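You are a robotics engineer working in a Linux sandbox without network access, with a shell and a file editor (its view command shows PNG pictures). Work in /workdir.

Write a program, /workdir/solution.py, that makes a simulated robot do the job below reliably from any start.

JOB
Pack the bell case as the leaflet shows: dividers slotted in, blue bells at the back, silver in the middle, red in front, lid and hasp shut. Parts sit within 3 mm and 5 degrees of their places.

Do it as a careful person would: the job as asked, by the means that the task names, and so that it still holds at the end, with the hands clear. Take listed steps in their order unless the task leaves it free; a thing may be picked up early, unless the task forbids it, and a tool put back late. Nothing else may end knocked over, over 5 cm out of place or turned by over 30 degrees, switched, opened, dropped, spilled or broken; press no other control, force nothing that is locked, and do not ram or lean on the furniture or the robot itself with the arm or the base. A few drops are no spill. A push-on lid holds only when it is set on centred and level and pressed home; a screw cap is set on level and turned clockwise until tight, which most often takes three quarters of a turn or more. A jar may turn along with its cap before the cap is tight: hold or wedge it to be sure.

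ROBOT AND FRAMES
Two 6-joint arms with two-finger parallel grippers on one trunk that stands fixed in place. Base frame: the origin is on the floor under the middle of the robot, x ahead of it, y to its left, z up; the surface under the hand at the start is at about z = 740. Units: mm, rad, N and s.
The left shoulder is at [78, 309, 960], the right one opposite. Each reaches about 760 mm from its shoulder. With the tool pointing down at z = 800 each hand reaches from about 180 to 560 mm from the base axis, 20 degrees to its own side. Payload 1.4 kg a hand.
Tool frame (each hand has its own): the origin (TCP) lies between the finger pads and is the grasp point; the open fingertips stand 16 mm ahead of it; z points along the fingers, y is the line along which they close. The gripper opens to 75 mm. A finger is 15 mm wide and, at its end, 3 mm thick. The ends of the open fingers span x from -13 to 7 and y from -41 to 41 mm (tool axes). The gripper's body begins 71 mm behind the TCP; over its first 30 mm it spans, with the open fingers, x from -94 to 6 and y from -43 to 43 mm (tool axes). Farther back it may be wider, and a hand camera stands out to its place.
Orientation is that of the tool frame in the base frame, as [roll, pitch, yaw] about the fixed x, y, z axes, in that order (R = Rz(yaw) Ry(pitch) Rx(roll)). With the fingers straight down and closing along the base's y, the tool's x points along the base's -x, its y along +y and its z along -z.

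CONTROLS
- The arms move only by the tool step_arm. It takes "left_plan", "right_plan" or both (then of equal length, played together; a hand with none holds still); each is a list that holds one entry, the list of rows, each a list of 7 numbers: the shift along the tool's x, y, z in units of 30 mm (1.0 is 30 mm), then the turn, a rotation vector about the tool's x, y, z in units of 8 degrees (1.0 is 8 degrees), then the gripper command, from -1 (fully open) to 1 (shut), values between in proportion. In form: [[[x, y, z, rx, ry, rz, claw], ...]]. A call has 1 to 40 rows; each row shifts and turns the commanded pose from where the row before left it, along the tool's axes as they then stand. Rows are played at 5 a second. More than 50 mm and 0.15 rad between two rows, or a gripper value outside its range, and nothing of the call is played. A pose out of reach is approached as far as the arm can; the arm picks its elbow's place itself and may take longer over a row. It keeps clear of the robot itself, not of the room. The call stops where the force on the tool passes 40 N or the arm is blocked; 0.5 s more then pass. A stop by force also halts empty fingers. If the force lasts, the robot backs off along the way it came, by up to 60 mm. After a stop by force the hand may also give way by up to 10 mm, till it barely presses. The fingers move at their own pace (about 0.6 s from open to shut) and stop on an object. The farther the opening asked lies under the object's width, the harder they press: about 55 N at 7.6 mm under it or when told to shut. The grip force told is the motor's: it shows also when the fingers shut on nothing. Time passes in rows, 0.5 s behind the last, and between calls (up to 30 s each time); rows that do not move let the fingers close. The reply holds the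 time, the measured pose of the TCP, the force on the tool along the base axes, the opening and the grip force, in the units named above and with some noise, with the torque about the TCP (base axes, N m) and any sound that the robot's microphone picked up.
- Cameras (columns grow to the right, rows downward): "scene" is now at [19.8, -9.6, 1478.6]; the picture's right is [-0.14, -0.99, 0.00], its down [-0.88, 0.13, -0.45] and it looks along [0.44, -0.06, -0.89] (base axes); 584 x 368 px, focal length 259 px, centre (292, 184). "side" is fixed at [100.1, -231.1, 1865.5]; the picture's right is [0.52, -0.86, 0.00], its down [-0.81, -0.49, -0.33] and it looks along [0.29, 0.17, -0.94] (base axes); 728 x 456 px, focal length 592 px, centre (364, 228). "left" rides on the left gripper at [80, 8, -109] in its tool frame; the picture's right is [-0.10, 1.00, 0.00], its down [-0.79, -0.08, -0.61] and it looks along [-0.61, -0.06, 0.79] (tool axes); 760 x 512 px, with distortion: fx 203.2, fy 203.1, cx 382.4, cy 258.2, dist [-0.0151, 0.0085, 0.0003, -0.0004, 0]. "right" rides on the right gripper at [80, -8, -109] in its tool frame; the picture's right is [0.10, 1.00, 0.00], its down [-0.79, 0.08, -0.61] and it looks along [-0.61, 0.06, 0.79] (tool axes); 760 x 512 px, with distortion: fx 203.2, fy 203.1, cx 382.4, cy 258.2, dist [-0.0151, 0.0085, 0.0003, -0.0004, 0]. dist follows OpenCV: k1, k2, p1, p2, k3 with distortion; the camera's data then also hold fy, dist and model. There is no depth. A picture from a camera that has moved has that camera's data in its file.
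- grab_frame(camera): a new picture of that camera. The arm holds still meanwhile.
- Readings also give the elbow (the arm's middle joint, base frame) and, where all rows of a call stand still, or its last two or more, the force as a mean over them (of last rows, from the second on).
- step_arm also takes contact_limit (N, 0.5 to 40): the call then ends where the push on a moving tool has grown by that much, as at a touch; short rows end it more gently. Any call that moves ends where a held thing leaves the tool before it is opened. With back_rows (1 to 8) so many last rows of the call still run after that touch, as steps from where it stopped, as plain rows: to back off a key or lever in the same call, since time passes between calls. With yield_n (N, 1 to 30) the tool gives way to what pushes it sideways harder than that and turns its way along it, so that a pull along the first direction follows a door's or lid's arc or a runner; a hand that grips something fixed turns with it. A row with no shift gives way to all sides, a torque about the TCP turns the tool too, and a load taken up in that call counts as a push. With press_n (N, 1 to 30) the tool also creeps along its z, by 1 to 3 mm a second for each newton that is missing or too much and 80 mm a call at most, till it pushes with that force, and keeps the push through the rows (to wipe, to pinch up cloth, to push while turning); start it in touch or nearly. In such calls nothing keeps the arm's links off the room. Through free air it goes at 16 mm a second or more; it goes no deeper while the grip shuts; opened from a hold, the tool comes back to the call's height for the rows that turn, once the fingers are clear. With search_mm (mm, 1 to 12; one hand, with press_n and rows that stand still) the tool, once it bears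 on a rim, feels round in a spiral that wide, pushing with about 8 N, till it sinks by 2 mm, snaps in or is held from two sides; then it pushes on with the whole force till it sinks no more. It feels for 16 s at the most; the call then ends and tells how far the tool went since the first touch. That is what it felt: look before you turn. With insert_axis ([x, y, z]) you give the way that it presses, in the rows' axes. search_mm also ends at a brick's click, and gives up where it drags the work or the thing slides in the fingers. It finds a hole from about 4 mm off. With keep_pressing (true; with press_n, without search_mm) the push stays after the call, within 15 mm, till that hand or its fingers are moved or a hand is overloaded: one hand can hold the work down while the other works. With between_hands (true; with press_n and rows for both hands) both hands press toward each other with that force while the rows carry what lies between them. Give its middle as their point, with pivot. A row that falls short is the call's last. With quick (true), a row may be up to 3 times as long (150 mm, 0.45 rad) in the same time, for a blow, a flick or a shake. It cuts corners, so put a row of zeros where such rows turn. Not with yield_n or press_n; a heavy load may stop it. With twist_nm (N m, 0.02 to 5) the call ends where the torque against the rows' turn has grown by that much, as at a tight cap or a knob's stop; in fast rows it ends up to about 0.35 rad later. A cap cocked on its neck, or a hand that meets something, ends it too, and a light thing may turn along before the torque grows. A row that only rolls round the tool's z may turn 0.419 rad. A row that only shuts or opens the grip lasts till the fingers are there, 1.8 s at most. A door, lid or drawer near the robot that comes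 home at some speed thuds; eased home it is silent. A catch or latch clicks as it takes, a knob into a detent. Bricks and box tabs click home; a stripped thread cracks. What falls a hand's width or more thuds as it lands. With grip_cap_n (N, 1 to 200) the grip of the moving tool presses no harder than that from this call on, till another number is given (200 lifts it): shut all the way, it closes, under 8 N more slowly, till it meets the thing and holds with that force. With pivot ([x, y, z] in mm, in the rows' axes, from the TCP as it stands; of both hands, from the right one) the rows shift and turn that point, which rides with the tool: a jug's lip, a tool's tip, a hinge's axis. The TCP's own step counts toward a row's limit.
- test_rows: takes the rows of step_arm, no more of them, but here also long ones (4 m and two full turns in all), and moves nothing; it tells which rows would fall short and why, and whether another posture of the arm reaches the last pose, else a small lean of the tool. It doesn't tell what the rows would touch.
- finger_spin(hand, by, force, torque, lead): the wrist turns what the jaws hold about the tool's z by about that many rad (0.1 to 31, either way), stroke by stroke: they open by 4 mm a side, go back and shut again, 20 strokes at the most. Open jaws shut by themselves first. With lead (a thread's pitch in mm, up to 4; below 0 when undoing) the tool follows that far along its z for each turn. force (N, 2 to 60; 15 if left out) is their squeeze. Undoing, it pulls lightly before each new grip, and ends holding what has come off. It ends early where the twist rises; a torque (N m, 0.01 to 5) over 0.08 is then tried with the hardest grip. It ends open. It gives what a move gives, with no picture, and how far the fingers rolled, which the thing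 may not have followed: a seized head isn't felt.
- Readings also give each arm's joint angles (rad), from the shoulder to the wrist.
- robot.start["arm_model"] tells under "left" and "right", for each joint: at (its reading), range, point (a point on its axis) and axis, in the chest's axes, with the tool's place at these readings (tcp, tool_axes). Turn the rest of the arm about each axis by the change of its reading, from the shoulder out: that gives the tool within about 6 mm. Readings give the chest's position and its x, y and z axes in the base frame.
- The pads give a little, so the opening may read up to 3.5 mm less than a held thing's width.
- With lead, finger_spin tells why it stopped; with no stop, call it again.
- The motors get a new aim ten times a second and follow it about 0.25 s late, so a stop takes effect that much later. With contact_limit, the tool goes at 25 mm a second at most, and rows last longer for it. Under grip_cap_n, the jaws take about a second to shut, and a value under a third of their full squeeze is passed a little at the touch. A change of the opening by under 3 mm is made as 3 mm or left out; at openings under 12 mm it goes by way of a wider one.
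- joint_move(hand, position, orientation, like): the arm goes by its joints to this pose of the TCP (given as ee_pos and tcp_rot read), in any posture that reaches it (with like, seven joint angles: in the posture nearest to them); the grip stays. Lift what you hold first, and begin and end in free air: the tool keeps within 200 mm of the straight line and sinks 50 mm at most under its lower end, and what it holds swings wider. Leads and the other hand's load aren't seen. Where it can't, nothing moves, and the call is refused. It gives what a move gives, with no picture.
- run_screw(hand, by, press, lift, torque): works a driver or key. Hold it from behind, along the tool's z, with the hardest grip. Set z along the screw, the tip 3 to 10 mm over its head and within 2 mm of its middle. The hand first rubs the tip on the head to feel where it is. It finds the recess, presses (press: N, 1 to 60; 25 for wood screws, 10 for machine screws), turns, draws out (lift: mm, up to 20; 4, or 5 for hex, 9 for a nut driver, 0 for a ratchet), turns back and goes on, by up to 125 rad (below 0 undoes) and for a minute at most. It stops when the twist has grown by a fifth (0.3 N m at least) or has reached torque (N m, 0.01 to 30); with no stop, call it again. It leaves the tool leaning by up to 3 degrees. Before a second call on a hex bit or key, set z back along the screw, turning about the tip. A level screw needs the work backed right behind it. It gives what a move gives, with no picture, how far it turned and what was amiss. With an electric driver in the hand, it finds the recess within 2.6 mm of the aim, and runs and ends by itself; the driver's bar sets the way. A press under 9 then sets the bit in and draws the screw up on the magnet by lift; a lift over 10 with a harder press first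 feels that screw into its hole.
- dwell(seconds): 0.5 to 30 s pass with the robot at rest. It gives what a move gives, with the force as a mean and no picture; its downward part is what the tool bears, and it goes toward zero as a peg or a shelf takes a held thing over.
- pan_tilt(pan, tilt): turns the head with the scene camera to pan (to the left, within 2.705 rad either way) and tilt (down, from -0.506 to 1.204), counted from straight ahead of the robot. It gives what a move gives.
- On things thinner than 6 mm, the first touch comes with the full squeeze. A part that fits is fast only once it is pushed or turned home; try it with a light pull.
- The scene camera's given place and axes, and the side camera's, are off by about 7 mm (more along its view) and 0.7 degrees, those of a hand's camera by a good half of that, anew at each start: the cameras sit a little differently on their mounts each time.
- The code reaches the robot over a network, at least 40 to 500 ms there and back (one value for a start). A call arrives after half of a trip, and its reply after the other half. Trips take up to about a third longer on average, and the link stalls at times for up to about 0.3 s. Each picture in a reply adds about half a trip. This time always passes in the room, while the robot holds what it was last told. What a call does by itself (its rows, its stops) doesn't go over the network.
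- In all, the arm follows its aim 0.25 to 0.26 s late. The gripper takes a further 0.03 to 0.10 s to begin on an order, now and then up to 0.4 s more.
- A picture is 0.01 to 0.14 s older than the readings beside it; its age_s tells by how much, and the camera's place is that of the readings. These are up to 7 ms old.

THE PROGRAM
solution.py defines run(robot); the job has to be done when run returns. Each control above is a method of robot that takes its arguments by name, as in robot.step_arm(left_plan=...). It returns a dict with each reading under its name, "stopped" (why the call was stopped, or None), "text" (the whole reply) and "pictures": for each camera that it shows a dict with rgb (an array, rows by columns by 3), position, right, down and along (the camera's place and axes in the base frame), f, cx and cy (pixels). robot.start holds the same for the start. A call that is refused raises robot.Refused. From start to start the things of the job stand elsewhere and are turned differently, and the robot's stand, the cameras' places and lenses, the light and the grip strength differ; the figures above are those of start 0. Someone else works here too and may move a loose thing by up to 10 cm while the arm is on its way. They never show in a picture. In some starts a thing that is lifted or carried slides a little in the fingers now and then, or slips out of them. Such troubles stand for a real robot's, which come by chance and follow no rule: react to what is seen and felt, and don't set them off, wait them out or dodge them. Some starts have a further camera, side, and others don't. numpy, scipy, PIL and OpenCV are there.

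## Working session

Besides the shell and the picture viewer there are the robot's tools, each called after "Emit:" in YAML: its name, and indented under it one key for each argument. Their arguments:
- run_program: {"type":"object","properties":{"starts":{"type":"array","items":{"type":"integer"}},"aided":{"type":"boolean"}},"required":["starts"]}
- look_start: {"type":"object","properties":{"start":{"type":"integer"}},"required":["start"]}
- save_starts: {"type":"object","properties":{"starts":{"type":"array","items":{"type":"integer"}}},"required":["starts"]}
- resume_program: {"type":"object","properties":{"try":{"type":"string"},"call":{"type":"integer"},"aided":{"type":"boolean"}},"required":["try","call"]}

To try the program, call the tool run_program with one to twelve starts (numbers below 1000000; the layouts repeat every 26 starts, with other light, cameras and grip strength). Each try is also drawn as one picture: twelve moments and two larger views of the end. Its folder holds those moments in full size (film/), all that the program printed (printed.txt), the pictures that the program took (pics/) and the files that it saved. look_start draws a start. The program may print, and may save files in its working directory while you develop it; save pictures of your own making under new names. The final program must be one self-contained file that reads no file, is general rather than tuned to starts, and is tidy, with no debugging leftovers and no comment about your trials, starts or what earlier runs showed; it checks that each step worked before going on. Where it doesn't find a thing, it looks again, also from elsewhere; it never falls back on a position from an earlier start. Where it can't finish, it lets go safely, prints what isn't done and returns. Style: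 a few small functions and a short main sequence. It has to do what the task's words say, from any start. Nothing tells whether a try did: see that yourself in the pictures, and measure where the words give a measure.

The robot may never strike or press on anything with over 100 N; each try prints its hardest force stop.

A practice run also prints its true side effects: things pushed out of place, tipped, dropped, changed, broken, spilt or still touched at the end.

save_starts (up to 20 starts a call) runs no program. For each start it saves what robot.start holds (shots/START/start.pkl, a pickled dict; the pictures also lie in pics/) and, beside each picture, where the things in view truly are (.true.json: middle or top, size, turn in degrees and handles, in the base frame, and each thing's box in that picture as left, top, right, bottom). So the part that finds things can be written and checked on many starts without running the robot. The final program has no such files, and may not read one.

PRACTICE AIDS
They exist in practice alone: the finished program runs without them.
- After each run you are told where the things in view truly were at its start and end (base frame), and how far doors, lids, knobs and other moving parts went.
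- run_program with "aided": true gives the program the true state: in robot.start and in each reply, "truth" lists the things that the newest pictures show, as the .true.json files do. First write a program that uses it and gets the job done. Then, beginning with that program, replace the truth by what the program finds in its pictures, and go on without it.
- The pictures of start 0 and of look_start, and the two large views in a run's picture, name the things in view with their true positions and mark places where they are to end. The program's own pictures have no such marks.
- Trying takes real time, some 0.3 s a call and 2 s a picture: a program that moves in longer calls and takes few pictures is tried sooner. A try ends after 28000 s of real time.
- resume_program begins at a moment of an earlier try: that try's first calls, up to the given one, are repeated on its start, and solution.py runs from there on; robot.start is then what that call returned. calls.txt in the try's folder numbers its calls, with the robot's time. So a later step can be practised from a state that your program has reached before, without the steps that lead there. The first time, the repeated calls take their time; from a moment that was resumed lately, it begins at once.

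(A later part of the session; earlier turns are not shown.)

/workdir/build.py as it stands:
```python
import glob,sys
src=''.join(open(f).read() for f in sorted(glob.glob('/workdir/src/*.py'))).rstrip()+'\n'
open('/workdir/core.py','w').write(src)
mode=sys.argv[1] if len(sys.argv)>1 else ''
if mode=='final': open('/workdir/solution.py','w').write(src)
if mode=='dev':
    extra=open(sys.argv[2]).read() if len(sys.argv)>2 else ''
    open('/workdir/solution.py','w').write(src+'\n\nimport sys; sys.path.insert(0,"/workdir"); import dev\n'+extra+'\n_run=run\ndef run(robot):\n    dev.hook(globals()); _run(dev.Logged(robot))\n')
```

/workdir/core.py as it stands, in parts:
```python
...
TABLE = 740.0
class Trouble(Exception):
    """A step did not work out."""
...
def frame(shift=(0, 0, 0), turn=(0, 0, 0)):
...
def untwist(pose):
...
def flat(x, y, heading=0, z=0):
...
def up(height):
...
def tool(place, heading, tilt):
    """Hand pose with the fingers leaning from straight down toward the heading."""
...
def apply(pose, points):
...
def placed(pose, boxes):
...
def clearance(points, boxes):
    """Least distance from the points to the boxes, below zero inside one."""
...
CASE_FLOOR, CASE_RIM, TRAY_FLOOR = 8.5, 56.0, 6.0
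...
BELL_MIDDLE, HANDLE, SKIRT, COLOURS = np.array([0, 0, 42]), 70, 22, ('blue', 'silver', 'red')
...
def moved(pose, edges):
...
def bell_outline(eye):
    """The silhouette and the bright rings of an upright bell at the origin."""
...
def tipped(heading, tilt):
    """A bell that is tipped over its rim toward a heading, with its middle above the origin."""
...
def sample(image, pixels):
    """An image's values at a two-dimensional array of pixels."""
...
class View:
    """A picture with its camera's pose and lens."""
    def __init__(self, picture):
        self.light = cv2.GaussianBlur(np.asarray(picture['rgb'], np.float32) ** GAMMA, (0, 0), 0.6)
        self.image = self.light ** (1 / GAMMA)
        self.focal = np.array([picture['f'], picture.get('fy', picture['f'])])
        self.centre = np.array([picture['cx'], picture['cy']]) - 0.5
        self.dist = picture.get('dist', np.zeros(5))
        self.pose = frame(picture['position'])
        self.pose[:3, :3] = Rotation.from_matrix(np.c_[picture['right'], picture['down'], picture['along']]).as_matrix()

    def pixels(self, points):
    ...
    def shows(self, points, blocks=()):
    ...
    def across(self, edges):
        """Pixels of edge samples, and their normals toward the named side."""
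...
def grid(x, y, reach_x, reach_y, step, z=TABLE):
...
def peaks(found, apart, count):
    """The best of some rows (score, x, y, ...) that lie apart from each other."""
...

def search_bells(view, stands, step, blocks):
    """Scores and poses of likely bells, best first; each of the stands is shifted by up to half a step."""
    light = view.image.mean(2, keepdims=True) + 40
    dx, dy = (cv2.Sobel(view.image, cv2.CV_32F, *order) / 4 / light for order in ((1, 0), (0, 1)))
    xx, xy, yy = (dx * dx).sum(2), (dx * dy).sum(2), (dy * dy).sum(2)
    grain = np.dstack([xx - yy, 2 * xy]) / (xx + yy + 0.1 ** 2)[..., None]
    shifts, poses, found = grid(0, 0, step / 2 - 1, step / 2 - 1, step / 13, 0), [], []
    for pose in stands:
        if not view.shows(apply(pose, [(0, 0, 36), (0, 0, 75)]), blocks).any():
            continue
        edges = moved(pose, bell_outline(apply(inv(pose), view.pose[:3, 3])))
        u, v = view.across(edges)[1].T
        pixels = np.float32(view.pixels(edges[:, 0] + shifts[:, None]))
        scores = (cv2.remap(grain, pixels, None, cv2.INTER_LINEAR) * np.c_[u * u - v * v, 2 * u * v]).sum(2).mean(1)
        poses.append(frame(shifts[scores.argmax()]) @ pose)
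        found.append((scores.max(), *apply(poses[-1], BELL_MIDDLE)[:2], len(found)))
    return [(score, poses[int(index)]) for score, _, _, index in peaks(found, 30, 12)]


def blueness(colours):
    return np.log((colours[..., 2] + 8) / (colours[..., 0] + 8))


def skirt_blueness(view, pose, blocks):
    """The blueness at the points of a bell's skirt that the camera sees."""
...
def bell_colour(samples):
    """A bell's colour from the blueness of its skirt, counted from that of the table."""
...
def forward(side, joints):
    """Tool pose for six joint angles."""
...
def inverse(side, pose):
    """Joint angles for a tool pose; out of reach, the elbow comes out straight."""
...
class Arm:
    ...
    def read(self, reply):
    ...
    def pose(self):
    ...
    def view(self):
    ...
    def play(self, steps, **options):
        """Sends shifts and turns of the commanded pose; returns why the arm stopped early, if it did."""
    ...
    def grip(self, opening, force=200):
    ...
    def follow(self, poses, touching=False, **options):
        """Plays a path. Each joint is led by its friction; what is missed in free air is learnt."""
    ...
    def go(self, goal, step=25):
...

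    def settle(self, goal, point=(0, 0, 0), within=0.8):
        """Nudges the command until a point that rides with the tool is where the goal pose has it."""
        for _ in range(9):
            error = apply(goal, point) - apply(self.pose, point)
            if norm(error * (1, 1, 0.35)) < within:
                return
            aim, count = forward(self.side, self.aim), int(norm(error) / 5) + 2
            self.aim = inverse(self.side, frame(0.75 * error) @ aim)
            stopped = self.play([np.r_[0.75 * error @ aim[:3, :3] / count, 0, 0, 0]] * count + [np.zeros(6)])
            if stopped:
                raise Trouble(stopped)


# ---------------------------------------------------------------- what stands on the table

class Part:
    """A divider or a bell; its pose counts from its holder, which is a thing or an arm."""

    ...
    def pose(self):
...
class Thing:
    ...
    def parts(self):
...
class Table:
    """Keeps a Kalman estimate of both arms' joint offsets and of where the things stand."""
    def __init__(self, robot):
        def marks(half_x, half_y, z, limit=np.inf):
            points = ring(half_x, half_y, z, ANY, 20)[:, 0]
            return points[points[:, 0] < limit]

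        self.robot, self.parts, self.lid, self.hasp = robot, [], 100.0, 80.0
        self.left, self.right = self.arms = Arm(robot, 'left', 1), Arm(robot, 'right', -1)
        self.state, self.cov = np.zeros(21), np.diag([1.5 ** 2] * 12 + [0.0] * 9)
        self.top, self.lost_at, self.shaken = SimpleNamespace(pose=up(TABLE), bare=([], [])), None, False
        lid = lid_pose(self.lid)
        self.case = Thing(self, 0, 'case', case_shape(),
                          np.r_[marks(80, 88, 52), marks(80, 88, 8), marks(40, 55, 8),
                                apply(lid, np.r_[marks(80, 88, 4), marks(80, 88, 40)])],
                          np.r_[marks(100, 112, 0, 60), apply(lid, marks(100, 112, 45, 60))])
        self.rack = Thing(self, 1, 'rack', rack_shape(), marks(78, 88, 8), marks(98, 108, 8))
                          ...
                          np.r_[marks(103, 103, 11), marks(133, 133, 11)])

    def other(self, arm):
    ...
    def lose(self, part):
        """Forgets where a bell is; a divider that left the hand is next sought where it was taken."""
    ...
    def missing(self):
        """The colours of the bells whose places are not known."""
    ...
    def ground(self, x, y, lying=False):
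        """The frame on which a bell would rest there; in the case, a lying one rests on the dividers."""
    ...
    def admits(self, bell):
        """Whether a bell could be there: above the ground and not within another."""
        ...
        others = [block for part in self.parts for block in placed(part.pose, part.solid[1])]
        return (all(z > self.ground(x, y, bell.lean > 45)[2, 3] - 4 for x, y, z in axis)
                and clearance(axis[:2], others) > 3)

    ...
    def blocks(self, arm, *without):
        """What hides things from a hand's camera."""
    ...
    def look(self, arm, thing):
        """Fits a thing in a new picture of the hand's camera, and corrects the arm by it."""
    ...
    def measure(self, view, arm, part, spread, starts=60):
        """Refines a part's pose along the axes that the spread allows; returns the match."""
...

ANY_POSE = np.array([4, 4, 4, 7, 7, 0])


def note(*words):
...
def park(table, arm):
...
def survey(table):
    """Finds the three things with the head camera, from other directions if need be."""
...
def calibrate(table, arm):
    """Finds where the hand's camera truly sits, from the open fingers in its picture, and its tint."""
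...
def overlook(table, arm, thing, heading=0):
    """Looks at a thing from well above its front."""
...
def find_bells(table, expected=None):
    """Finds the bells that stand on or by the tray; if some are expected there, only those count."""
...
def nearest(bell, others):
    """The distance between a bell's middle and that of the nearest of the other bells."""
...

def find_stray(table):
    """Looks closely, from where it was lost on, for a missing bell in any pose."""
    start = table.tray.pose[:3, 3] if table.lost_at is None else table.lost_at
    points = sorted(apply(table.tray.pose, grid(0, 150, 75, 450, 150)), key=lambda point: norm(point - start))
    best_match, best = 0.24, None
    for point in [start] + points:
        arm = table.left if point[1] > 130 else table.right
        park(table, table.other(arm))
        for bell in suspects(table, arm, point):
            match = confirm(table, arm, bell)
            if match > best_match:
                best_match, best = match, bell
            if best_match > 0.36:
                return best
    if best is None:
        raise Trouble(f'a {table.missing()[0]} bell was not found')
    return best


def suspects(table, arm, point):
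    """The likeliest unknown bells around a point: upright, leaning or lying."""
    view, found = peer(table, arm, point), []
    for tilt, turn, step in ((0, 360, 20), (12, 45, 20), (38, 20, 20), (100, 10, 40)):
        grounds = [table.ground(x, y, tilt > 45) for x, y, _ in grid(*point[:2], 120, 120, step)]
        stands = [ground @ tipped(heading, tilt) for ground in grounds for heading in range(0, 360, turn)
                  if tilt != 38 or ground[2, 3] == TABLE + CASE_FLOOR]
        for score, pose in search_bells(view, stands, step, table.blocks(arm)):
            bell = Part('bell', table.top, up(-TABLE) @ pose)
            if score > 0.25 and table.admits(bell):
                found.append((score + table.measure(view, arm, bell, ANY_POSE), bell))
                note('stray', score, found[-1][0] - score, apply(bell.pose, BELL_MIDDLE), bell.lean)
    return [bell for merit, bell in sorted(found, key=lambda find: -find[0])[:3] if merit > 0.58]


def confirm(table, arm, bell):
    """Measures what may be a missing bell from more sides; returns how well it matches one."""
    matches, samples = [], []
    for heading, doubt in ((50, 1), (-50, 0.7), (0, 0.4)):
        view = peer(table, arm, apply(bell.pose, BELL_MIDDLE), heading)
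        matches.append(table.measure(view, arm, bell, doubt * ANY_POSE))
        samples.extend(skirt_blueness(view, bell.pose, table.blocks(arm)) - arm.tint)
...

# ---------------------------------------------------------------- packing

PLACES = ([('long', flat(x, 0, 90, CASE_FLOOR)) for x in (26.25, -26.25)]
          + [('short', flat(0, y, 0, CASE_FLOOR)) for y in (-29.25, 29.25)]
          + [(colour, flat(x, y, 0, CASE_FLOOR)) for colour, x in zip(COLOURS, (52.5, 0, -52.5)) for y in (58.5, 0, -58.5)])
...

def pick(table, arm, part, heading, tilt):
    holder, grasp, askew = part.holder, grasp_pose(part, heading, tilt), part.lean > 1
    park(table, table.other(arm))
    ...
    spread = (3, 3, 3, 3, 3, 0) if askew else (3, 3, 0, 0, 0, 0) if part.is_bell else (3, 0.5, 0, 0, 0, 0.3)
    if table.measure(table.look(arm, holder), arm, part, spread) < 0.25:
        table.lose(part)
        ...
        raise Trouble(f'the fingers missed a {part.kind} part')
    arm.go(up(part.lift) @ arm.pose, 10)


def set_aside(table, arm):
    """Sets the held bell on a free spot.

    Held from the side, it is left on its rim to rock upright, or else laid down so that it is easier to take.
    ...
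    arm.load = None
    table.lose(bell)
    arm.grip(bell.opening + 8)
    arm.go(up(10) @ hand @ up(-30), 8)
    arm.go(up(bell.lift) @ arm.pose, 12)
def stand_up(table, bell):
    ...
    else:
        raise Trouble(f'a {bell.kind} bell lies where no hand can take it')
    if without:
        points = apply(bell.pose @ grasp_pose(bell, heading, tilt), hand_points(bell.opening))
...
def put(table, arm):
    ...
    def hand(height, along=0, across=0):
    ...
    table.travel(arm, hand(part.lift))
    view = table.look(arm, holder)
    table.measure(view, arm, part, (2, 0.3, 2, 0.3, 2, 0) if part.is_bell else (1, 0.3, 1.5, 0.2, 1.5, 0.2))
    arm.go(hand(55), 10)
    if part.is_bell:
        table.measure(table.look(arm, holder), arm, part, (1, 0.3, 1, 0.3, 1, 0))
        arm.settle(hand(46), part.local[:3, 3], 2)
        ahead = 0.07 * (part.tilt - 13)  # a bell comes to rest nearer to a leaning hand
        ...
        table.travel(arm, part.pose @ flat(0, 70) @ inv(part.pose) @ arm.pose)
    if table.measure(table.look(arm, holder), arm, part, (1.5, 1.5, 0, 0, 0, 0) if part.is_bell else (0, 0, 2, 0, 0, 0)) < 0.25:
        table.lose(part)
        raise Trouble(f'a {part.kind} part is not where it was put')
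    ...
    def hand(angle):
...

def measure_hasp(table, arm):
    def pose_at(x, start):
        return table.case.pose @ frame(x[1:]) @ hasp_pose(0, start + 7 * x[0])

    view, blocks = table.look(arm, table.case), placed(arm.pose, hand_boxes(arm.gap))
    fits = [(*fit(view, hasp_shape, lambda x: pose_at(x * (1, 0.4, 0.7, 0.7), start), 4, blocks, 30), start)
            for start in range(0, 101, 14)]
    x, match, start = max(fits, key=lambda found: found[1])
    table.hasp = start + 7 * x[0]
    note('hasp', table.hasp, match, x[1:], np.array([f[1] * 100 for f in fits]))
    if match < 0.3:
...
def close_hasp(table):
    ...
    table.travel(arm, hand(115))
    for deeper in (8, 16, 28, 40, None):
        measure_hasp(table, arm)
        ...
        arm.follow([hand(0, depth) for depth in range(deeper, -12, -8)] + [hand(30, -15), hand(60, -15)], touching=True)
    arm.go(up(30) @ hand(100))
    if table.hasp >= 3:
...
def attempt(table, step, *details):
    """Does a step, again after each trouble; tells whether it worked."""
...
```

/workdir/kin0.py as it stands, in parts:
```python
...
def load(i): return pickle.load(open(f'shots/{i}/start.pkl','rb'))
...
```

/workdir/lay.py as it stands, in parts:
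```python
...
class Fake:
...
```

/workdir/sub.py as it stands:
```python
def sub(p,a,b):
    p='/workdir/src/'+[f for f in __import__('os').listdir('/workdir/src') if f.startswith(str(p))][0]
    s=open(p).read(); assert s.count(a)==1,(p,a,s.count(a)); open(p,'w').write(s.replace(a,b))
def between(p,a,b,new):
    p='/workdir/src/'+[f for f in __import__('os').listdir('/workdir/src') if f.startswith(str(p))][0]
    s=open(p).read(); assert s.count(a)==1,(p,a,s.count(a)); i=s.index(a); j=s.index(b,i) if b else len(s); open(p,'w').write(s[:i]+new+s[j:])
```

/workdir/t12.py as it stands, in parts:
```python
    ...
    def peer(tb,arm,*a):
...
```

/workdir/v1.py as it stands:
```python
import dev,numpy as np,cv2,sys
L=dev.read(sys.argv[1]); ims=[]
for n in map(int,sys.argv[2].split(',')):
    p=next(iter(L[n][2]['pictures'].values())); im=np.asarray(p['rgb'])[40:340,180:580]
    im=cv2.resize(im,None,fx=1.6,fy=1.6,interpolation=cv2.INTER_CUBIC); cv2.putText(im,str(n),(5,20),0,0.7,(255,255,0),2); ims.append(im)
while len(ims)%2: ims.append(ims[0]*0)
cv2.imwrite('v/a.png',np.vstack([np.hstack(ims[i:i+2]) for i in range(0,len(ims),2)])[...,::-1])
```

```bash
cd /workdir && (nohup python3 t12.py runs/037_start28 > /tmp/a.txt 2>&1 &) ; (nohup python3 t12.py runs/035_start17 runs/037_start25 > /tmp/b.txt 2>&1 &); cat > e2.py <<'E'
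from sub import *
between(40,"    def settle(self",None,'''    def settle(self, goal, point=(0, 0, 0), within=0.8):
        """Nudges the command until a point that rides with the tool is where the goal pose has it."""
        sent = apply(self.pose, point)
        for _ in range(9):
            error = apply(goal, point) - apply(self.pose, point)
            if norm(error * (1, 1, 0.35)) < within:
                return
            if norm(sent - apply(self.pose, point)) > 18:
                raise Trouble(f'the {self.name} hand is held back')
            aim, count = forward(self.side, self.aim), int(norm(error) / 5) + 2
            self.aim, sent = inverse(self.side, frame(0.75 * error) @ aim), sent + 0.75 * error
            stopped = self.play([np.r_[0.75 * error @ aim[:3, :3] / count, 0, 0, 0]] * count + [np.zeros(6)])
            if stopped:
                raise Trouble(stopped)


''')
sub(60,'''def pick(table, arm, part, heading, tilt):
''','''def gauge(table, arm, view):
    """Measures how the held part sits in the fingers; a bell may have slid a long way down in them."""
    part, held, fits = arm.load, arm.load.local, []
    spread = (2, 0.3, 2, 0.3, 2, 0) if part.is_bell else (1, 0.3, 1.5, 0.2, 1.5, 0.2)
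    for slid in (0, 7, 14, 21) if part.is_bell else (0,):
        part.local = held @ up(-slid)
        fits.append((table.measure(view, arm, part, spread) - slid / 300, part.local))
    match, part.local = max(fits, key=lambda found: found[0])
    note('gauge', part.kind, match, untwist(inv(held @ up(70)) @ part.local @ up(70)))


def pick(table, arm, part, heading, tilt):
''')
sub(60,"""    arm.go(up(part.lift) @ arm.pose, 10)


def set_aside""","""    arm.go(up(part.lift) @ arm.pose, 10)
    if part.is_bell and not askew:
        gauge(table, arm, arm.view())


def set_aside""")
sub(60,"""    view = table.look(arm, holder)
    table.measure(view, arm, part, (2, 0.3, 2, 0.3, 2, 0) if part.is_bell else (1, 0.3, 1.5, 0.2, 1.5, 0.2))
    arm.go(hand(55), 10)
    if part.is_bell:
        table.measure(table.look(arm, holder), arm, part, (1, 0.3, 1, 0.3, 1, 0))
""","""    gauge(table, arm, table.look(arm, holder))
    arm.go(hand(55), 10)
    if part.is_bell:
        gauge(table, arm, table.look(arm, holder))
""")
sub(60,"arm, part, spread) < 0.25:","arm, part, spread) < FAINT:")
sub(60,"""    if table.measure(table.look(arm, holder), arm, part, (1.5, 1.5, 0, 0, 0, 0) if part.is_bell else (0, 0, 2, 0, 0, 0)) < 0.25:
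""","""    spread = (1.5, 1.5, 0, 0, 0, 0) if part.is_bell else (0, 0, 2, 0, 0, 0)
    if table.measure(table.look(arm, holder), arm, part, spread) < FAINT:
""")
sub(60,"ANY_POSE = np.array([4, 4, 4, 7, 7, 0])\n","ANY_POSE = np.array([4, 4, 4, 7, 7, 0])\nFAINT = 0.17  # a part that matches less is not there\n")
between(60,"    for deeper in (8, 16, 28, 40, None):","    arm.go(up(30) @ hand(100))",'''    measure_hasp(table, arm)
    for deeper in (8, 12, 20, 30, 40):
        arc = [hand(angle) for angle in np.arange(table.hasp + 20, 0, -7)]
        note('pushed', arm.follow(arc + [hand(0, depth) for depth in range(0, deeper + 1, 2)], touching=True),
             table.robot._last[arm.name + '_force'], apply(inv(table.case.pose) @ arm.pose, (0, 0, 16)))
        arm.follow([hand(0, depth) for depth in range(deeper, -12, -8)] + [hand(30, -15), hand(60, -15)], touching=True)
        measure_hasp(table, arm)
        if table.hasp < (0.3 if deeper == 8 else 3):
            break
''')
E
python3 e2.py && python3 build.py && grep -h "measure \(long\|short\)" runs/037*/notes.txt | awk '{print $3, $4}' | sort -k2 -n | awk 'NR<8{printf "%s ",$0} END{print NR}'; python3 - <<'E'
import pickle,numpy as np
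from core import *
for f in ('conf_036_start17.pkl','conf_037_start29.pkl'):
    for c in pickle.load(open('/workdir/'+f,'rb'))[:3]: print(c['n'],c['m'],c['kind'],apply(c['pose'],BELL_MIDDLE).round(),len(c['truth']),len(c['views']))
E
```

```text
short 0.29 short 0.29 short 0.29 short 0.29 short 0.29 short 0.30 short 0.30 160
81 0.3752529564905308 blue [501. 161. 790.] 27 3
107 0.0 silver [498. 162. 790.] 27 3
113 0.0 silver [498. 162. 790.] 27 3
306 0.046218358594130926 silver [533.  67. 755.] 18 2
314 0.19952215787155414 silver [456. 183. 788.] 27 3
324 0.20364082479773205 silver [464. 159. 803.] 27 3
```

```bash
cd /workdir && for i in $(seq 56); do if grep -q start28 /tmp/a.txt && grep -q start25 /tmp/b.txt; then break; fi; sleep 10; done; cat /tmp/a.txt /tmp/b.txt
```

```text
runs/035_start17 12
runs/037_start25 4
```

```bash
cd /workdir; cat /tmp/a.txt; ls -la conf_*.pkl; pgrep -af t12.py; grep -n "def gauge\|FAINT\|held back" src/*.py
```

```text
runs/037_start28 107
-rw-r--r-- 1 agent agent  52734 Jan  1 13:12 conf_035_start17.pkl
-rw-r--r-- 1 agent agent 161337 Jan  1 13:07 conf_036_start17.pkl
-rw-r--r-- 1 agent agent  17772 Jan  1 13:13 conf_037_start25.pkl
-rw-r--r-- 1 agent agent 473078 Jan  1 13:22 conf_037_start28.pkl
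-rw-r--r-- 1 agent agent  42575 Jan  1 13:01 conf_037_start29.pkl
src/40_arm.py:166:                raise Trouble(f'the {self.name} hand is held back')
src/60_job.py:4:FAINT = 0.17  # a part that matches less is not there
src/60_job.py:215:def gauge(table, arm, view):
src/60_job.py:232:    if table.measure(table.look(arm, holder), arm, part, spread) < FAINT:
src/60_job.py:382:    if table.measure(table.look(arm, holder), arm, part, spread) < FAINT:
```

```bash
cd /workdir && cat > t13.py <<'E'
import sys,dev,pickle,core,numpy as np
from core import *
from lay import Fake
import os
def load():
    if os.path.exists('conf_all.pkl'): return pickle.load(open('conf_all.pkl','rb'))
    out=[]
    for d in ('035_start17','036_start17','037_start25','037_start28','037_start29'):
        L=dev.read('runs/'+d)
        for c in pickle.load(open(f'conf_{d}.pkl','rb')):
            if len(c['views'])<3: continue
            c['pics']=[next(iter(L[n][2]['pictures'].values())) for n,*_ in c['views']]; c['run']=d; out.append(c)
    pickle.dump(out,open('conf_all.pkl','wb')); return out
TB=Table(Fake(0))
def setup(c):
    tb=TB; tb.state=c['state'].copy(); H={'case':tb.case,'rack':tb.rack,'tray':tb.tray,'top':tb.top}
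    tb.parts=[Part(k,H[h],l) for k,h,l in c['parts']]; vs=[]
    for (n,vp,ap,gap),p in zip(c['views'],c['pics']):
        v=View(p); v.pose=vp; vs.append((v,SimpleNamespace(pose=ap,gap=gap)))
    return tb,vs
def label(c,pose,tb):
    m=apply(pose,BELL_MIDDLE); lean=np.degrees(np.arccos(min(pose[2,2],1))); best=(99,0)
    for k,ce,t in c['truth']:
        if min([norm(apply(p.pose,BELL_MIDDLE)-ce) for p in tb.parts if p.is_bell] or [99])>14: best=min(best,(norm(m-ce),lean-t))
    return best
if __name__=='__main__':
    rows=[]
    for c in load():
        tb,vs=setup(c); b=Part('bell',tb.top,up(-TABLE)@c['p0'])
        m0=[tb.measure(v,a,b,d*ANY_POSE) for (v,a),d in zip(vs,(1,.7,.4))]; P=b.local
        m1=[tb.measure(v,a,b,0.25*ANY_POSE) for v,a in vs]; l1=label(c,b.pose,tb)
        m2=[tb.measure(v,a,b,0.05*ANY_POSE,5) for v,a in vs]
        cl=min(norm(apply(b.pose,BELL_MIDDLE)[:2]-t.pose[:2,3]) for t in (tb.case,tb.rack))<120
        rows.append((c['run'],c['n'],c['kind'] in c['missing'],cl,l1,np.mean(m0),np.mean(m1),np.mean(m2),min(m1),b.lean,b.pose))
    pickle.dump(rows,open('/tmp/rows.pkl','wb'))
    for r in sorted(rows,key=lambda r:(r[4][0]>12,-r[6]))[:48]: print(r[0][:3]+r[0][9:],r[1],'col'*r[2] or '   ','C'*int(r[3]) or ' ','d%.0f a%.0f'%r[4],'%.2f %.2f %.2f %.2f lean %.0f'%r[5:10])
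    print(len(rows))
E
time python3 t13.py
```

```text
03517 123 col C d4 a3 0.45 0.44 0.30 0.40 lean 3
03617 482 col C d9 a1 0.43 0.42 0.28 0.41 lean 40
03617 81 col C d3 a1 0.44 0.41 0.30 0.31 lean 1
03617 113     C d6 a6 0.40 0.39 0.26 0.31 lean 6
03617 135     C d5 a2 0.41 0.39 0.34 0.29 lean 2
03617 107     C d5 a3 0.43 0.39 0.31 0.27 lean 2
03617 129 col C d5 a6 0.42 0.38 0.26 0.36 lean 6
03729 350 col C d3 a1 0.33 0.36 0.32 0.33 lean 1
03725 389 col   d11 a1 0.36 0.35 0.25 0.29 lean 2
03729 332 col C d5 a11 0.35 0.34 0.23 0.28 lean 11
03725 379 col   d11 a2 0.33 0.33 0.25 0.30 lean 2
03725 373 col   d11 a2 0.32 0.32 0.25 0.27 lean 2
03729 314 col C d5 a11 0.26 0.25 0.22 0.04 lean 11
03728 708       d99 a0 0.60 0.60 0.48 0.54 lean 1
03728 324 col C d13 a2 0.51 0.49 0.43 0.45 lean 55
03728 890 col C d25 a-9 0.39 0.38 0.33 0.35 lean 44
03728 270 col C d33 a-15 0.36 0.36 0.27 0.33 lean 37
03617 256       d99 a0 0.36 0.35 0.31 0.25 lean 15
03517 300 col   d99 a0 0.33 0.35 0.31 0.31 lean 97
03728 294     C d34 a116 0.35 0.35 0.24 0.27 lean 115
03728 550     C d29 a118 0.35 0.34 0.32 0.31 lean 118
03617 204     C d63 a110 0.38 0.34 0.33 0.25 lean 111
03728 562 col C d34 a-24 0.35 0.33 0.25 0.29 lean 29
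03728 610     C d40 a106 0.36 0.32 0.29 0.30 lean 106
03728 574     C d33 a20 0.27 0.32 0.29 0.20 lean 20
03617 177     C d57 a111 0.34 0.31 0.31 0.29 lean 111
03728 878 col C d65 a38 0.32 0.30 0.25 0.28 lean 91
03728 970       d99 a0 0.30 0.30 0.26 0.23 lean 96
03728 900     C d36 a112 0.30 0.30 0.27 0.24 lean 112
03728 908     C d41 a101 0.31 0.30 0.24 0.26 lean 102
03729 338 col C d32 a113 0.28 0.29 0.24 0.24 lean 113
03728 334 col C d32 a107 0.30 0.29 0.26 0.24 lean 107
03517 276     C d17 a74 0.28 0.29 0.25 0.26 lean 115
03728 678       d99 a0 0.32 0.29 0.22 0.24 lean 102
03728 604     C d37 a102 0.32 0.28 0.24 0.27 lean 102
03728 340     C d32 a112 0.28 0.28 0.22 0.22 lean 112
03728 846     C d37 a61 0.29 0.28 0.24 0.22 lean 114
03728 592     C d29 a108 0.29 0.28 0.25 0.24 lean 108
03728 648     C d48 a53 0.26 0.27 0.21 0.25 lean 106
03728 360     C d60 a109 0.28 0.27 0.18 0.18 lean 109
03728 868     C d32 a32 0.35 0.27 0.24 0.20 lean 32
03728 693     C d39 a111 0.28 0.27 0.24 0.24 lean 111
03728 497     C d99 a0 0.26 0.27 0.24 0.25 lean 119
03617 141       d81 a101 0.23 0.27 0.23 0.17 lean 102
03517 260 col C d14 a-32 0.28 0.27 0.22 0.22 lean 8
03728 384     C d99 a0 0.24 0.27 0.21 0.24 lean 99
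03728 302     C d37 a114 0.29 0.26 0.23 0.26 lean 114
03617 350       d99 a0 0.29 0.26 0.22 0.26 lean 89
123
real	0m27.975s
user	0m25.796s
sys	0m1.988s
```

```bash
cd /workdir && awk '$1>=352 && $1<=400' runs/037_start25/notes.txt | grep -v "measure bell\|colour" | cut -c1-120 | awk '!($2=="stray" && $3+$4<0.6)'; awk '$1>=700 && $1<=708' runs/037_start28/notes.txt | grep "confirm"; python3 v1.py runs/037_start25 367,369,371,373
```

```text
352 measure silver 0.41 [-0.6  2.0 -1.0  0.0  0.0  0.0]
356 grip 11.00 [ 0.3 -0.3 -0.1  0.1  0.1 -0.1]
357 TROUBLE stopped in row 7 (right hand): the held thing left the tool; the commanded pose is now the measured one
360 travel right 1 21.00 15
363 spot case [440.8  74.9   1.3] 0.63
363 spot case [609.4  75.8  -0.1] 0.16
363 spot case [544.9  76.1   0.4] 0.23
363 spot case [591.5 133.4 -51.1] 0.12
363 spot rack [406.2 326.1 -18.0] 0.62
363 spot rack [406.2 326.0 -18.0] 0.62
363 spot rack [406.2 326.2 -18.0] 0.62
363 spot rack [406.2 326.1 -18.0] 0.62
363 spot tray [ 394.9 -241.3    1.2] 0.47
363 spot tray [ 395.0 -241.3    1.2] 0.47
363 spot tray [ 395.4 -280.0    1.4] 0.15
363 spot tray [441.5 336.1 -17.8] 0.18
363 travel right 1 21.27 15
365 look right tray 0.50 [-0.8 -1.8  0.2 -0.0  0.4 -0.6] 3.42
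365 bell red 0.65 [77.2 75.6]
365 bell red 0.63 [-73.6   0.2]
365 bell red 0.61 [  1.8 -76.7]
365 bell silver 0.54 [-75.1  74.1]
365 bell silver 0.46 [ 75.6 -75.2]
365 bell silver 0.25 [209.5 -73.6]
365 bell silver 0.19 [129.5  71.0]
365 bell silver 0.18 [ 94.1 181.8]
365 bell silver 0.15 [34.1 92.5]
365 bell silver 0.15 [ 207.9 -181.3]
365 bell silver 0.14 [-41.3  74.1]
365 bell silver 0.14 [-45.9 -49.0]
365 travel right 1 35.99 15
367 stray 0.56 0.35 [ 308.1 -166.6  787.1] 2.60
367 stray 0.39 0.30 [ 301.5 -165.9  791.5] 10.52
367 travel right 1 35.89 15
369 travel right 1 36.12 15
371 travel right 1 36.18 15
373 confirm silver [28.2 35.9 33.2] [ 307.6 -166.9  787.7] 3.52 True
373 travel right 1 35.95 15
375 travel right 1 36.17 15
377 travel right 1 36.19 15
379 confirm silver [31.6 34.3 33.5] [ 307.1 -166.9  790.1] 3.53 True
379 travel right 1 34.09 15
381 confirm silver [13.6] [ 333.3 -141.9  797.7] 15.71 True
381 travel right 1 33.34 15
383 stray 0.51 0.36 [ 309.3 -164.8  789.1] 1.95
383 stray 0.38 0.28 [ 302.4 -158.6  792.7] 13.42
383 stray 0.35 0.35 [404.2  24.5 806.3] 102.44
383 stray 0.32 0.40 [403.2 -10.2 807.1] 109.08
383 travel right 1 33.41 15
385 travel right 1 35.69 15
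387 travel right 1 36.14 15
389 confirm silver [33.0 38.5 37.1] [ 308.8 -166.8  788.8] 1.61 True
389 plan right 10.37 60 32
389 travel right 1 35.75 15
391 measure silver 0.33 [3.7 1.3 0.0 0.0 0.0 0.0]
393 measure silver 0.41 [-0.7  1.2 -0.4  0.0  0.0  0.0]
397 grip 11.30 [ 0.7 -0.2  0.6 -0.1  0.1  0.1]
398 travel right 1 12.00 10.00
400 look right case 0.69 [-0.0 -0.2  0.1 -0.1 -0.0 -0.1] 0.05
400 measure silver 0.57 [-0.7  0.1 -0.6 -0.0 -0.2  0.0]
708 confirm red [57.0 63.4 60.4] [ 382.2 -372.9  790.7] 1.66 False
```

View /workdir/v/a.png

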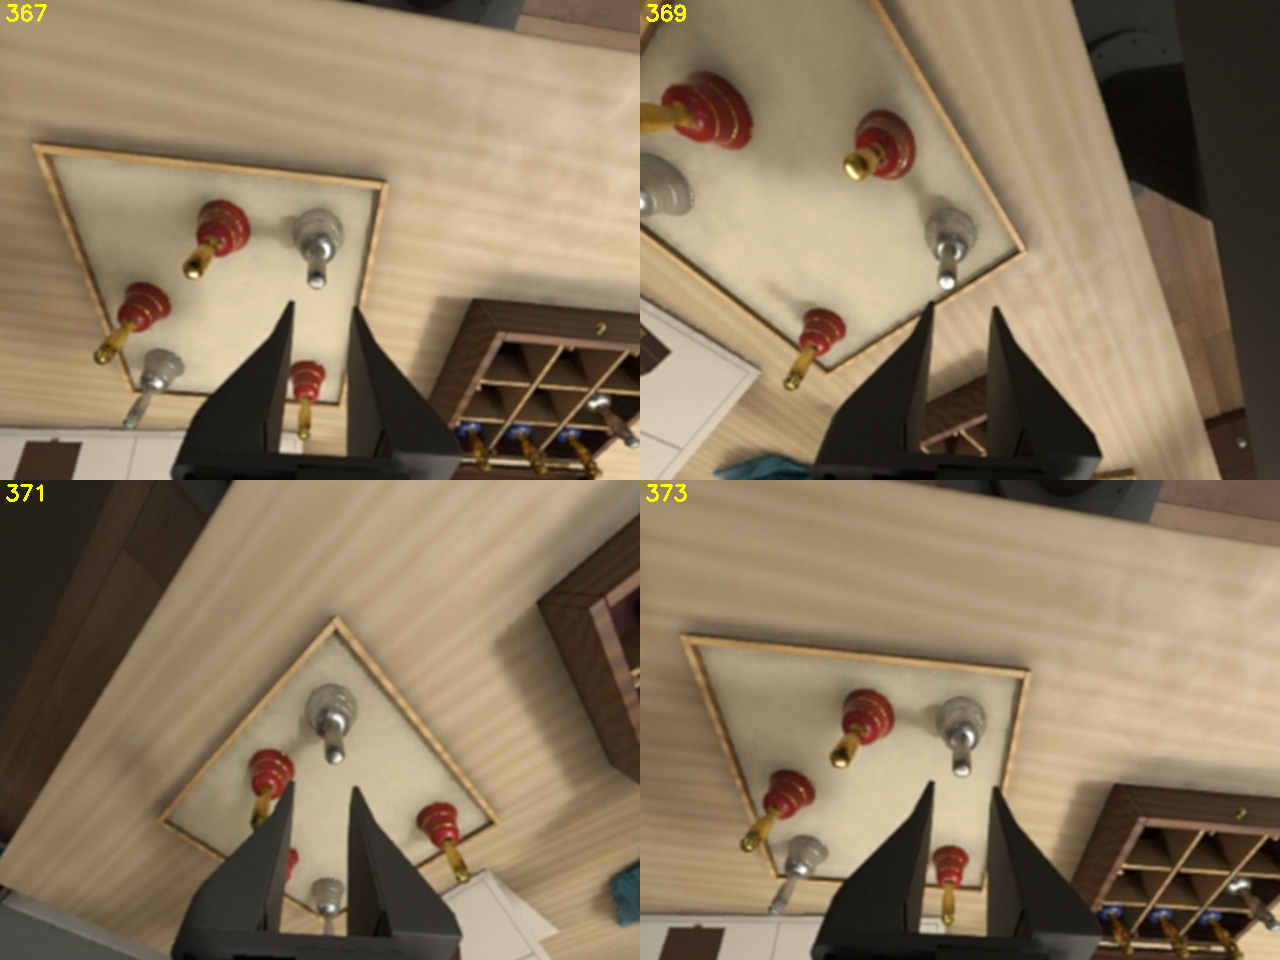

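```bash
cd /workdir && cat > t14.py <<'E'
from t13 import *
def grain(view,k):
    light = view.image.mean(2, keepdims=True) + 40
    dx, dy = (cv2.Sobel(view.image, cv2.CV_32F, *order) / 4 / light for order in ((1, 0), (0, 1)))
    xx, xy, yy = (dx * dx).sum(2), (dx * dy).sum(2), (dy * dy).sum(2)
    return np.dstack([xx - yy, 2 * xy]) / (xx + yy + k ** 2)[..., None]
def gs(view,pose,blocks,k,mask):
    e=moved(pose, bell_outline(apply(inv(pose), view.pose[:3, 3])))
    if mask: e=e[view.shows(e[:,0],blocks)]
    if len(e)<8: return 0
    u,v=view.across(e)[1].T; px=view.pixels(e[:,0])[None]
    return (sample(grain(view,k),px)*np.c_[u*u-v*v,2*u*v]).sum()/max(len(e),90 if mask==2 else 45)
rows=[]
for c in load():
    tb,vs=setup(c); b=Part('bell',tb.top,up(-TABLE)@c['p0']); M=[]
    for (v,a),d in zip(vs,(1,.7,.4)): tb.measure(v,a,b,d*ANY_POSE)
    for v,a in vs:
        m=tb.measure(v,a,b,0.25*ANY_POSE); bl=tb.blocks(a)
        M.append([m]+[gs(v,b.pose,bl,k,mk) for k,mk in ((.1,0),(.1,1),(.1,2),(.05,1),(.05,2),(.03,2))])
    d,a=label(c,b.pose,tb); known=nearest(b,tb.parts)<14
    if not known: rows.append((c['run'][:3]+c['run'][9:],c['n'],d<15 and abs(a)<15,d,b.lean,c['kind'] in c['missing'],np.mean(M,0),b.pose))
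pickle.dump(rows,open('/tmp/rows.pkl','wb'))
T=np.array([r[6] for r in rows if r[2]]); F=np.array([r[6] for r in rows if not r[2]])
np.set_printoptions(precision=2,suppress=True,linewidth=160)
print('true sorted'); print(np.sort(T,0)[[0,1,2,3,len(T)//2]]); print('false top'); print(-np.sort(-F,0)[[0,1,2,4,8,16]])
for r in sorted(rows,key=lambda r:-r[6][5]-r[6][0])[:30]: print(r[0],r[1],'T' if r[2] else '-','d%.0f lean%.0f'%r[3:5],'col'*r[5],r[6])
E
python3 t14.py
```

```text
true sorted
[[0.25 0.16 0.2  0.17 0.21 0.19 0.19]
 [0.32 0.18 0.24 0.23 0.26 0.26 0.26]
 [0.33 0.23 0.25 0.24 0.27 0.27 0.27]
 [0.34 0.27 0.36 0.33 0.39 0.35 0.36]
 [0.39 0.35 0.39 0.38 0.43 0.42 0.43]]
false top
[[0.38 0.35 0.36 0.31 0.39 0.33 0.34]
 [0.36 0.29 0.33 0.3  0.35 0.32 0.34]
 [0.35 0.28 0.32 0.29 0.35 0.32 0.33]
 [0.35 0.27 0.29 0.28 0.33 0.29 0.3 ]
 [0.32 0.25 0.28 0.25 0.29 0.27 0.28]
 [0.29 0.22 0.25 0.22 0.27 0.24 0.25]]
03517 123 T d4 lean3 col [0.44 0.43 0.51 0.51 0.55 0.55 0.56]
03617 482 T d9 lean40 col [0.42 0.47 0.46 0.46 0.48 0.48 0.48]
03728 324 T d13 lean55 col [0.49 0.34 0.39 0.37 0.41 0.39 0.4 ]
03617 81 T d3 lean1 col [0.41 0.35 0.43 0.43 0.47 0.47 0.48]
03617 107 T d5 lean3  [0.39 0.3  0.46 0.42 0.49 0.45 0.46]
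03617 135 T d5 lean2  [0.39 0.3  0.43 0.4  0.46 0.43 0.43]
03725 389 T d11 lean1 col [0.35 0.42 0.42 0.41 0.47 0.46 0.47]
03729 350 T d3 lean1 col [0.36 0.38 0.38 0.38 0.4  0.4  0.41]
03725 379 T d11 lean2 col [0.33 0.38 0.38 0.37 0.43 0.42 0.43]
03617 113 T d6 lean6  [0.39 0.27 0.36 0.33 0.39 0.35 0.36]
03725 373 T d11 lean2 col [0.32 0.38 0.38 0.37 0.42 0.41 0.42]
03617 256 - d99 lean15  [0.35 0.35 0.36 0.3  0.39 0.32 0.33]
03617 129 T d5 lean6 col [0.38 0.16 0.25 0.24 0.27 0.27 0.27]
03728 678 - d99 lean102  [0.29 0.2  0.32 0.31 0.33 0.32 0.33]
03729 332 T d5 lean11 col [0.34 0.23 0.24 0.23 0.26 0.26 0.26]
03728 970 - d99 lean96  [0.3  0.21 0.26 0.26 0.29 0.29 0.3 ]
03728 451 - d85 lean128  [0.25 0.28 0.29 0.29 0.33 0.33 0.34]
03728 294 - d34 lean116  [0.35 0.19 0.25 0.21 0.26 0.21 0.22]
03728 550 - d29 lean118  [0.34 0.25 0.29 0.21 0.31 0.22 0.22]
03617 165 - d99 lean36  [0.23 0.21 0.31 0.28 0.35 0.32 0.34]
03728 610 - d40 lean106  [0.32 0.19 0.26 0.21 0.27 0.22 0.22]
03617 310 - d99 lean80  [0.25 0.25 0.25 0.25 0.28 0.28 0.3 ]
03517 276 - d17 lean114  [0.29 0.19 0.24 0.24 0.25 0.25 0.26]
03728 497 - d99 lean119  [0.27 0.25 0.25 0.25 0.27 0.27 0.27]
03617 332 - d99 lean113  [0.24 0.29 0.29 0.29 0.29 0.29 0.29]
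03617 204 - d63 lean110  [0.34 0.27 0.28 0.18 0.3  0.19 0.2 ]
03517 300 - d99 lean97 col [0.35 0.18 0.33 0.17 0.35 0.17 0.18]
03728 1031 - d99 lean112  [0.26 0.25 0.25 0.25 0.27 0.27 0.28]
03517 266 - d31 lean13 col [0.26 0.24 0.26 0.23 0.29 0.26 0.27]
03617 225 - d99 lean103  [0.25 0.23 0.23 0.23 0.26 0.26 0.28]
```

```bash
cd /workdir && cat > e3.py <<'E'
from sub import *
sub(30,"""        self.focal = np.array(""","""        level = self.image.mean(2, keepdims=True) + 40
        dx, dy = (cv2.Sobel(self.image, cv2.CV_32F, *order) / 4 / level for order in ((1, 0), (0, 1)))
        xx, xy, yy = (dx * dx).sum(2), (dx * dy).sum(2), (dy * dy).sum(2)
        self.grain = np.dstack([xx - yy, 2 * xy]) / (xx + yy + 0.1 ** 2)[..., None]
        self.focal = np.array(""")
between(30,"def search_bells(","def blueness(",'''def likeness(view, pose, blocks, shifts=np.zeros((1, 3))):
    """How well the picture's grain runs along the outline of a bell, for each shift of its pose."""
    edges = moved(pose, bell_outline(apply(inv(pose), view.pose[:3, 3])))
    edges = edges[view.shows(edges[:, 0], blocks)]
    if len(edges) < 30:
        return np.zeros(len(shifts))
    u, v = view.across(edges)[1].T
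    grain = sample(view.grain, view.pixels(edges[:, 0] + shifts[:, None]))
    return (grain * np.c_[u * u - v * v, 2 * u * v]).sum((1, 2)) / max(len(edges), 90)


def search_bells(view, stands, step, blocks):
    """Scores and poses of likely bells, best first; each of the stands is shifted by up to half a step."""
    shifts, poses, found = grid(0, 0, step / 2 - 1, step / 2 - 1, step / 13, 0), [], []
    for pose in stands:
        scores = likeness(view, pose, blocks, shifts)
        poses.append(frame(shifts[scores.argmax()]) @ pose)
        found.append((scores.max(), *apply(poses[-1], BELL_MIDDLE)[:2], len(found)))
    return [(score, poses[int(index)]) for score, _, _, index in peaks(found, 30, 12)]


''')
between(60,"def find_stray(table):","# ---------------------------------------------------------------- packing",'''def find_stray(table):
    """Looks closely, from where it was lost on, for a missing bell in any pose."""
    start = table.tray.pose[:3, 3] if table.lost_at is None else table.lost_at
    points = sorted(apply(table.tray.pose, grid(0, 150, 75, 450, 150)), key=lambda point: norm(point - start))
    best_score, best = 0.48, None
    for count, point in enumerate([start] + points):
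        arm = table.left if point[1] > 130 else table.right
        park(table, table.other(arm))
        for bell in suspects(table, arm, point):
            score = confirm(table, arm, bell) if best_score < 0.72 else 0
            if score > best_score:
                best_score, best = score, bell
        if best_score > 0.72 - 0.015 * count:
            break
    if best is None:
        raise Trouble(f'a {table.missing()[0]} bell was not found')
    table.strays.append(best.pose)
    return best


def suspects(table, arm, point):
    """The likeliest unknown bells around a point: upright, leaning or lying."""
    view, found = peer(table, arm, point), []
    for tilt, turn, step in ((0, 360, 20), (12, 45, 20), (36, 20, 20), (56, 15, 30), (100, 10, 40)):
        grounds = [table.ground(x, y, tilt > 70) for x, y, _ in grid(*point[:2], 120, 120, step)]
        stands = [ground @ tipped(heading, tilt) for ground in grounds for heading in range(0, 360, turn)
                  if not 25 < tilt < 70 or ground[2, 3] == TABLE + CASE_FLOOR]
        for score, pose in search_bells(view, stands, step, table.blocks(arm)):
            bell = Part('bell', table.top, up(-TABLE) @ pose)
            if score > 0.25 and table.admits(bell):
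                found.append((score + table.measure(view, arm, bell, ANY_POSE), bell))
                note('stray', score, found[-1][0] - score, apply(bell.pose, BELL_MIDDLE), bell.lean)
    return [bell for merit, bell in sorted(found, key=lambda find: -find[0])[:3] if merit > 0.58]


def confirm(table, arm, bell):
    """Measures what may be a missing bell from more sides, and scores it; less so if it was tried before."""
    scores, samples = [], []
    for heading, doubt in ((50, 1), (-50, 0.7), (0, 0.4)):
        view, blocks = peer(table, arm, apply(bell.pose, BELL_MIDDLE), heading), table.blocks(arm)
        scores.append(table.measure(view, arm, bell, doubt * ANY_POSE) + likeness(view, bell.pose, blocks)[0])
        samples.extend(skirt_blueness(view, bell.pose, blocks) - arm.tint)
        if np.mean(scores) < 0.38:
            break
    bell.kind = bell_colour(samples)
    note('confirm', bell.kind, np.array(scores) * 100, apply(bell.pose, BELL_MIDDLE), bell.lean, table.admits(bell))
    if bell.lean < 6:
        bell.local = up(-TABLE) @ table.ground(*apply(bell.pose, BELL_MIDDLE)[:2])
    tried = sum(norm(apply(bell.pose - pose, [(0, 0, 0), (0, 0, 84)])) < 20 for pose in table.strays)
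    return (np.mean(scores) - 0.1 * tried) * (bell.kind in table.missing() and table.admits(bell))


''')
sub(60,"""    else:
        raise Trouble(f'a {bell.kind} bell lies where""","""    else:
        table.lose(bell)
        raise Trouble(f'a {bell.kind} bell lies where""")
sub(50,"""        self.top, self.lost_at, self.shaken = SimpleNamespace(pose=up(TABLE), bare=([], [])), None, False
""","""        self.top = SimpleNamespace(pose=up(TABLE), bare=([], []))
        self.lost_at, self.strays, self.shaken = None, [], False
""")
sub(50,"self.ground(x, y, bell.lean > 45)[2, 3] - 4","self.ground(x, y, bell.lean > 75)[2, 3] - 4")
E
python3 e3.py && python3 build.py && cat > t15.py <<'E'
from t13 import *
rows=[]
for c in load():
    tb,vs=setup(c); b=Part('bell',tb.top,up(-TABLE)@c['p0'])
    S=[tb.measure(v,a,b,d*ANY_POSE)+likeness(v,b.pose,tb.blocks(a))[0] for (v,a),d in zip(vs,(1,.7,.4))]; ok=tb.admits(b)
    S2=[tb.measure(v,a,b,0.25*ANY_POSE)+likeness(v,b.pose,tb.blocks(a))[0] for v,a in vs]
    d,a=label(c,b.pose,tb)
    sam=np.concatenate([skirt_blueness(v,b.pose,tb.blocks(a))-c['tint'] for v,a in vs])
    rows.append((np.mean(S),np.mean(S2),c['run'][:3]+c['run'][9:],c['n'],'T' if d<15 and abs(a)<15 else '-','d%.0f lean%.0f'%(d,b.lean),ok,bell_colour(sam),c['missing'],'%.2f %.2f'%tuple(np.percentile(np.r_[sam,0],(15,85)))))
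for r in [r for i,r in enumerate(sorted(rows,reverse=True)) if i<26 or r[4]=='T']: print('%.2f %.2f'%r[:2],*r[2:])
E
python3 t15.py
```

```text
1.04 1.05 03728 708 - d99 lean1 False red ['blue'] -0.81 -0.38
0.97 0.95 03517 123 T d4 lean3 True blue ['blue'] 0.01 1.22
0.93 0.87 03728 324 T d13 lean55 False blue ['blue'] 0.64 1.32
0.89 0.88 03617 482 T d9 lean40 True silver ['silver'] -0.14 0.27
0.87 0.81 03617 107 T d5 lean3 True blue ['blue'] 0.01 1.24
0.85 0.84 03617 81 T d3 lean1 True blue ['blue'] 0.02 1.24
0.84 0.76 03725 389 T d11 lean1 True silver ['silver'] 0.07 0.13
0.79 0.62 03617 129 T d5 lean6 True blue ['blue'] -0.05 1.20
0.76 0.79 03617 135 T d5 lean2 True blue ['blue'] -0.01 1.24
0.73 0.72 03617 113 T d6 lean6 True blue ['blue'] -0.05 1.25
0.68 0.73 03729 350 T d3 lean1 True silver ['silver'] -0.27 0.15
0.68 0.65 03617 256 - d99 lean15 False red ['blue'] -0.76 -0.35
0.68 0.71 03725 379 T d11 lean2 True silver ['silver'] 0.07 0.13
0.67 0.69 03725 373 T d11 lean2 True silver ['silver'] 0.07 0.12
0.64 0.60 03728 678 - d99 lean102 True silver ['blue'] -0.30 0.08
0.58 0.52 03617 204 - d63 lean110 True red ['blue'] -0.51 -0.12
0.58 0.54 03728 451 - d85 lean128 False red ['blue'] -0.45 -0.08
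0.57 0.58 03729 332 T d5 lean11 True silver ['silver'] -0.30 -0.16
0.56 0.53 03728 610 - d40 lean106 True red ['blue'] -1.03 -0.14
0.56 0.41 03728 758 - d99 lean126 True silver ['blue'] -0.15 0.08
0.56 0.56 03728 294 - d34 lean116 True silver ['blue'] -0.33 -0.07
0.56 0.40 03728 430 - d99 lean78 True silver ['blue'] -0.09 0.10
0.56 0.55 03728 550 - d29 lean118 True red ['blue'] -0.50 -0.06
0.55 0.51 03617 310 - d99 lean80 True silver ['blue'] -0.06 0.13
0.55 0.52 03728 890 - d25 lean44 True blue ['blue'] 0.17 1.31
0.54 0.41 03728 1048 - d99 lean112 False silver ['blue'] -0.05 -0.01
0.42 0.42 03729 314 T d5 lean11 True silver ['silver'] -0.29 0.16
```

```bash
cd /workdir && cat > e4.py <<'E'
from sub import *
between(50,"    def admits(self, bell):","    def doubt(",'''    def admits(self, bell):
        """Whether a bell could be there: above the ground, and with its skirt clear of other things."""
        axis = apply(bell.pose, [(0, 0, 10), (0, 0, 25), (0, 0, 75)])
        others = [block for part in self.parts for block in placed(part.pose, part.solid[1])]
        others += placed(self.case.pose, self.case.bare[1][:4])
        return all(z > self.ground(x, y)[2, 3] - 4 for x, y, z in axis) and clearance(axis[:2], others) > 5

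''')
E
python3 e4.py && python3 build.py && python3 t15.py | cut -c1-70 | head -18; cat > x_res.py <<'E'
def run(robot):
    """goes on from a resumed moment; what is already packed is taken from the truth"""
    table = Table(robot); low=min(table.arms,key=lambda a:a.pose[2,3]); lost=low.pose[:3,3].copy()
    for arm in table.arms: arm.grip(26); arm.go(up(max(20,900-arm.pose[2,3]))@arm.pose); arm.go(tool((240, 480 * arm.side, 960), 0, 0)); arm.grip(75)
    survey(table); calibrate(table,table.right); find_bells(table); park(table,table.right); calibrate(table,table.left)
    r=robot.grab_frame(camera='scene')['truth']; t=next(t for t in r if t['name']=='bell case'); C=flat(*t['centre'][:2],t['yaw']+90,740)@frame((3.7,0,0)); done=0
    for kind,place in PLACES:
        if kind not in COLOURS or any(t['name']==kind+' souvenir bell' and t['tilt']<3 and norm((apply(inv(C),t['centre'])-place[:3,3])[:2])<4 for t in r):
            p=Part(kind,table.case,place); p.packed=True; p.bound=(table.case,place); table.parts.append(p); done+=1
    print('packed',done,'missing',table.missing()); table.lost_at=lost; table.shaken=True
    overlook(table,table.left,table.case)
    for count in range(done+1,min(done+MORE,13)+1):
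        if not attempt(table,pack,count): print('FAILED',count); break
        print(robot.n,'packed',count)
    for arm in table.arms: park(table,arm)
    robot.grab_frame(camera='scene')
MORE=1
E
python3 build.py dev x_res.py; sed -n 250,253p runs/037_start28/calls.txt | cut -c1-120
```

```text
1.04 1.05 03728 708 - d99 lean1 False red ['blue'] -0.81 -0.38
0.97 0.95 03517 123 T d4 lean3 True blue ['blue'] 0.01 1.22
0.93 0.87 03728 324 T d13 lean55 True blue ['blue'] 0.64 1.32
0.89 0.88 03617 482 T d9 lean40 True silver ['silver'] -0.14 0.27
0.87 0.81 03617 107 T d5 lean3 True blue ['blue'] 0.01 1.24
0.85 0.84 03617 81 T d3 lean1 True blue ['blue'] 0.02 1.24
0.84 0.76 03725 389 T d11 lean1 True silver ['silver'] 0.07 0.13
0.79 0.62 03617 129 T d5 lean6 True blue ['blue'] -0.05 1.20
0.76 0.79 03617 135 T d5 lean2 True blue ['blue'] -0.01 1.24
0.73 0.72 03617 113 T d6 lean6 True blue ['blue'] -0.05 1.25
0.68 0.73 03729 350 T d3 lean1 True silver ['silver'] -0.27 0.15
0.68 0.65 03617 256 - d99 lean15 False red ['blue'] -0.76 -0.35
0.68 0.71 03725 379 T d11 lean2 True silver ['silver'] 0.07 0.13
0.67 0.69 03725 373 T d11 lean2 True silver ['silver'] 0.07 0.12
0.64 0.60 03728 678 - d99 lean102 False silver ['blue'] -0.30 0.08
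0.58 0.52 03617 204 - d63 lean110 True red ['blue'] -0.51 -0.12
0.58 0.54 03728 451 - d85 lean128 True red ['blue'] -0.45 -0.08
0.57 0.58 03729 332 T d5 lean11 True silver ['silver'] -0.30 -0.16
250 417.8 s step_arm
251 420.7 s step_arm
252 425.8 s step_arm
253 426.9 s pan_tilt
```

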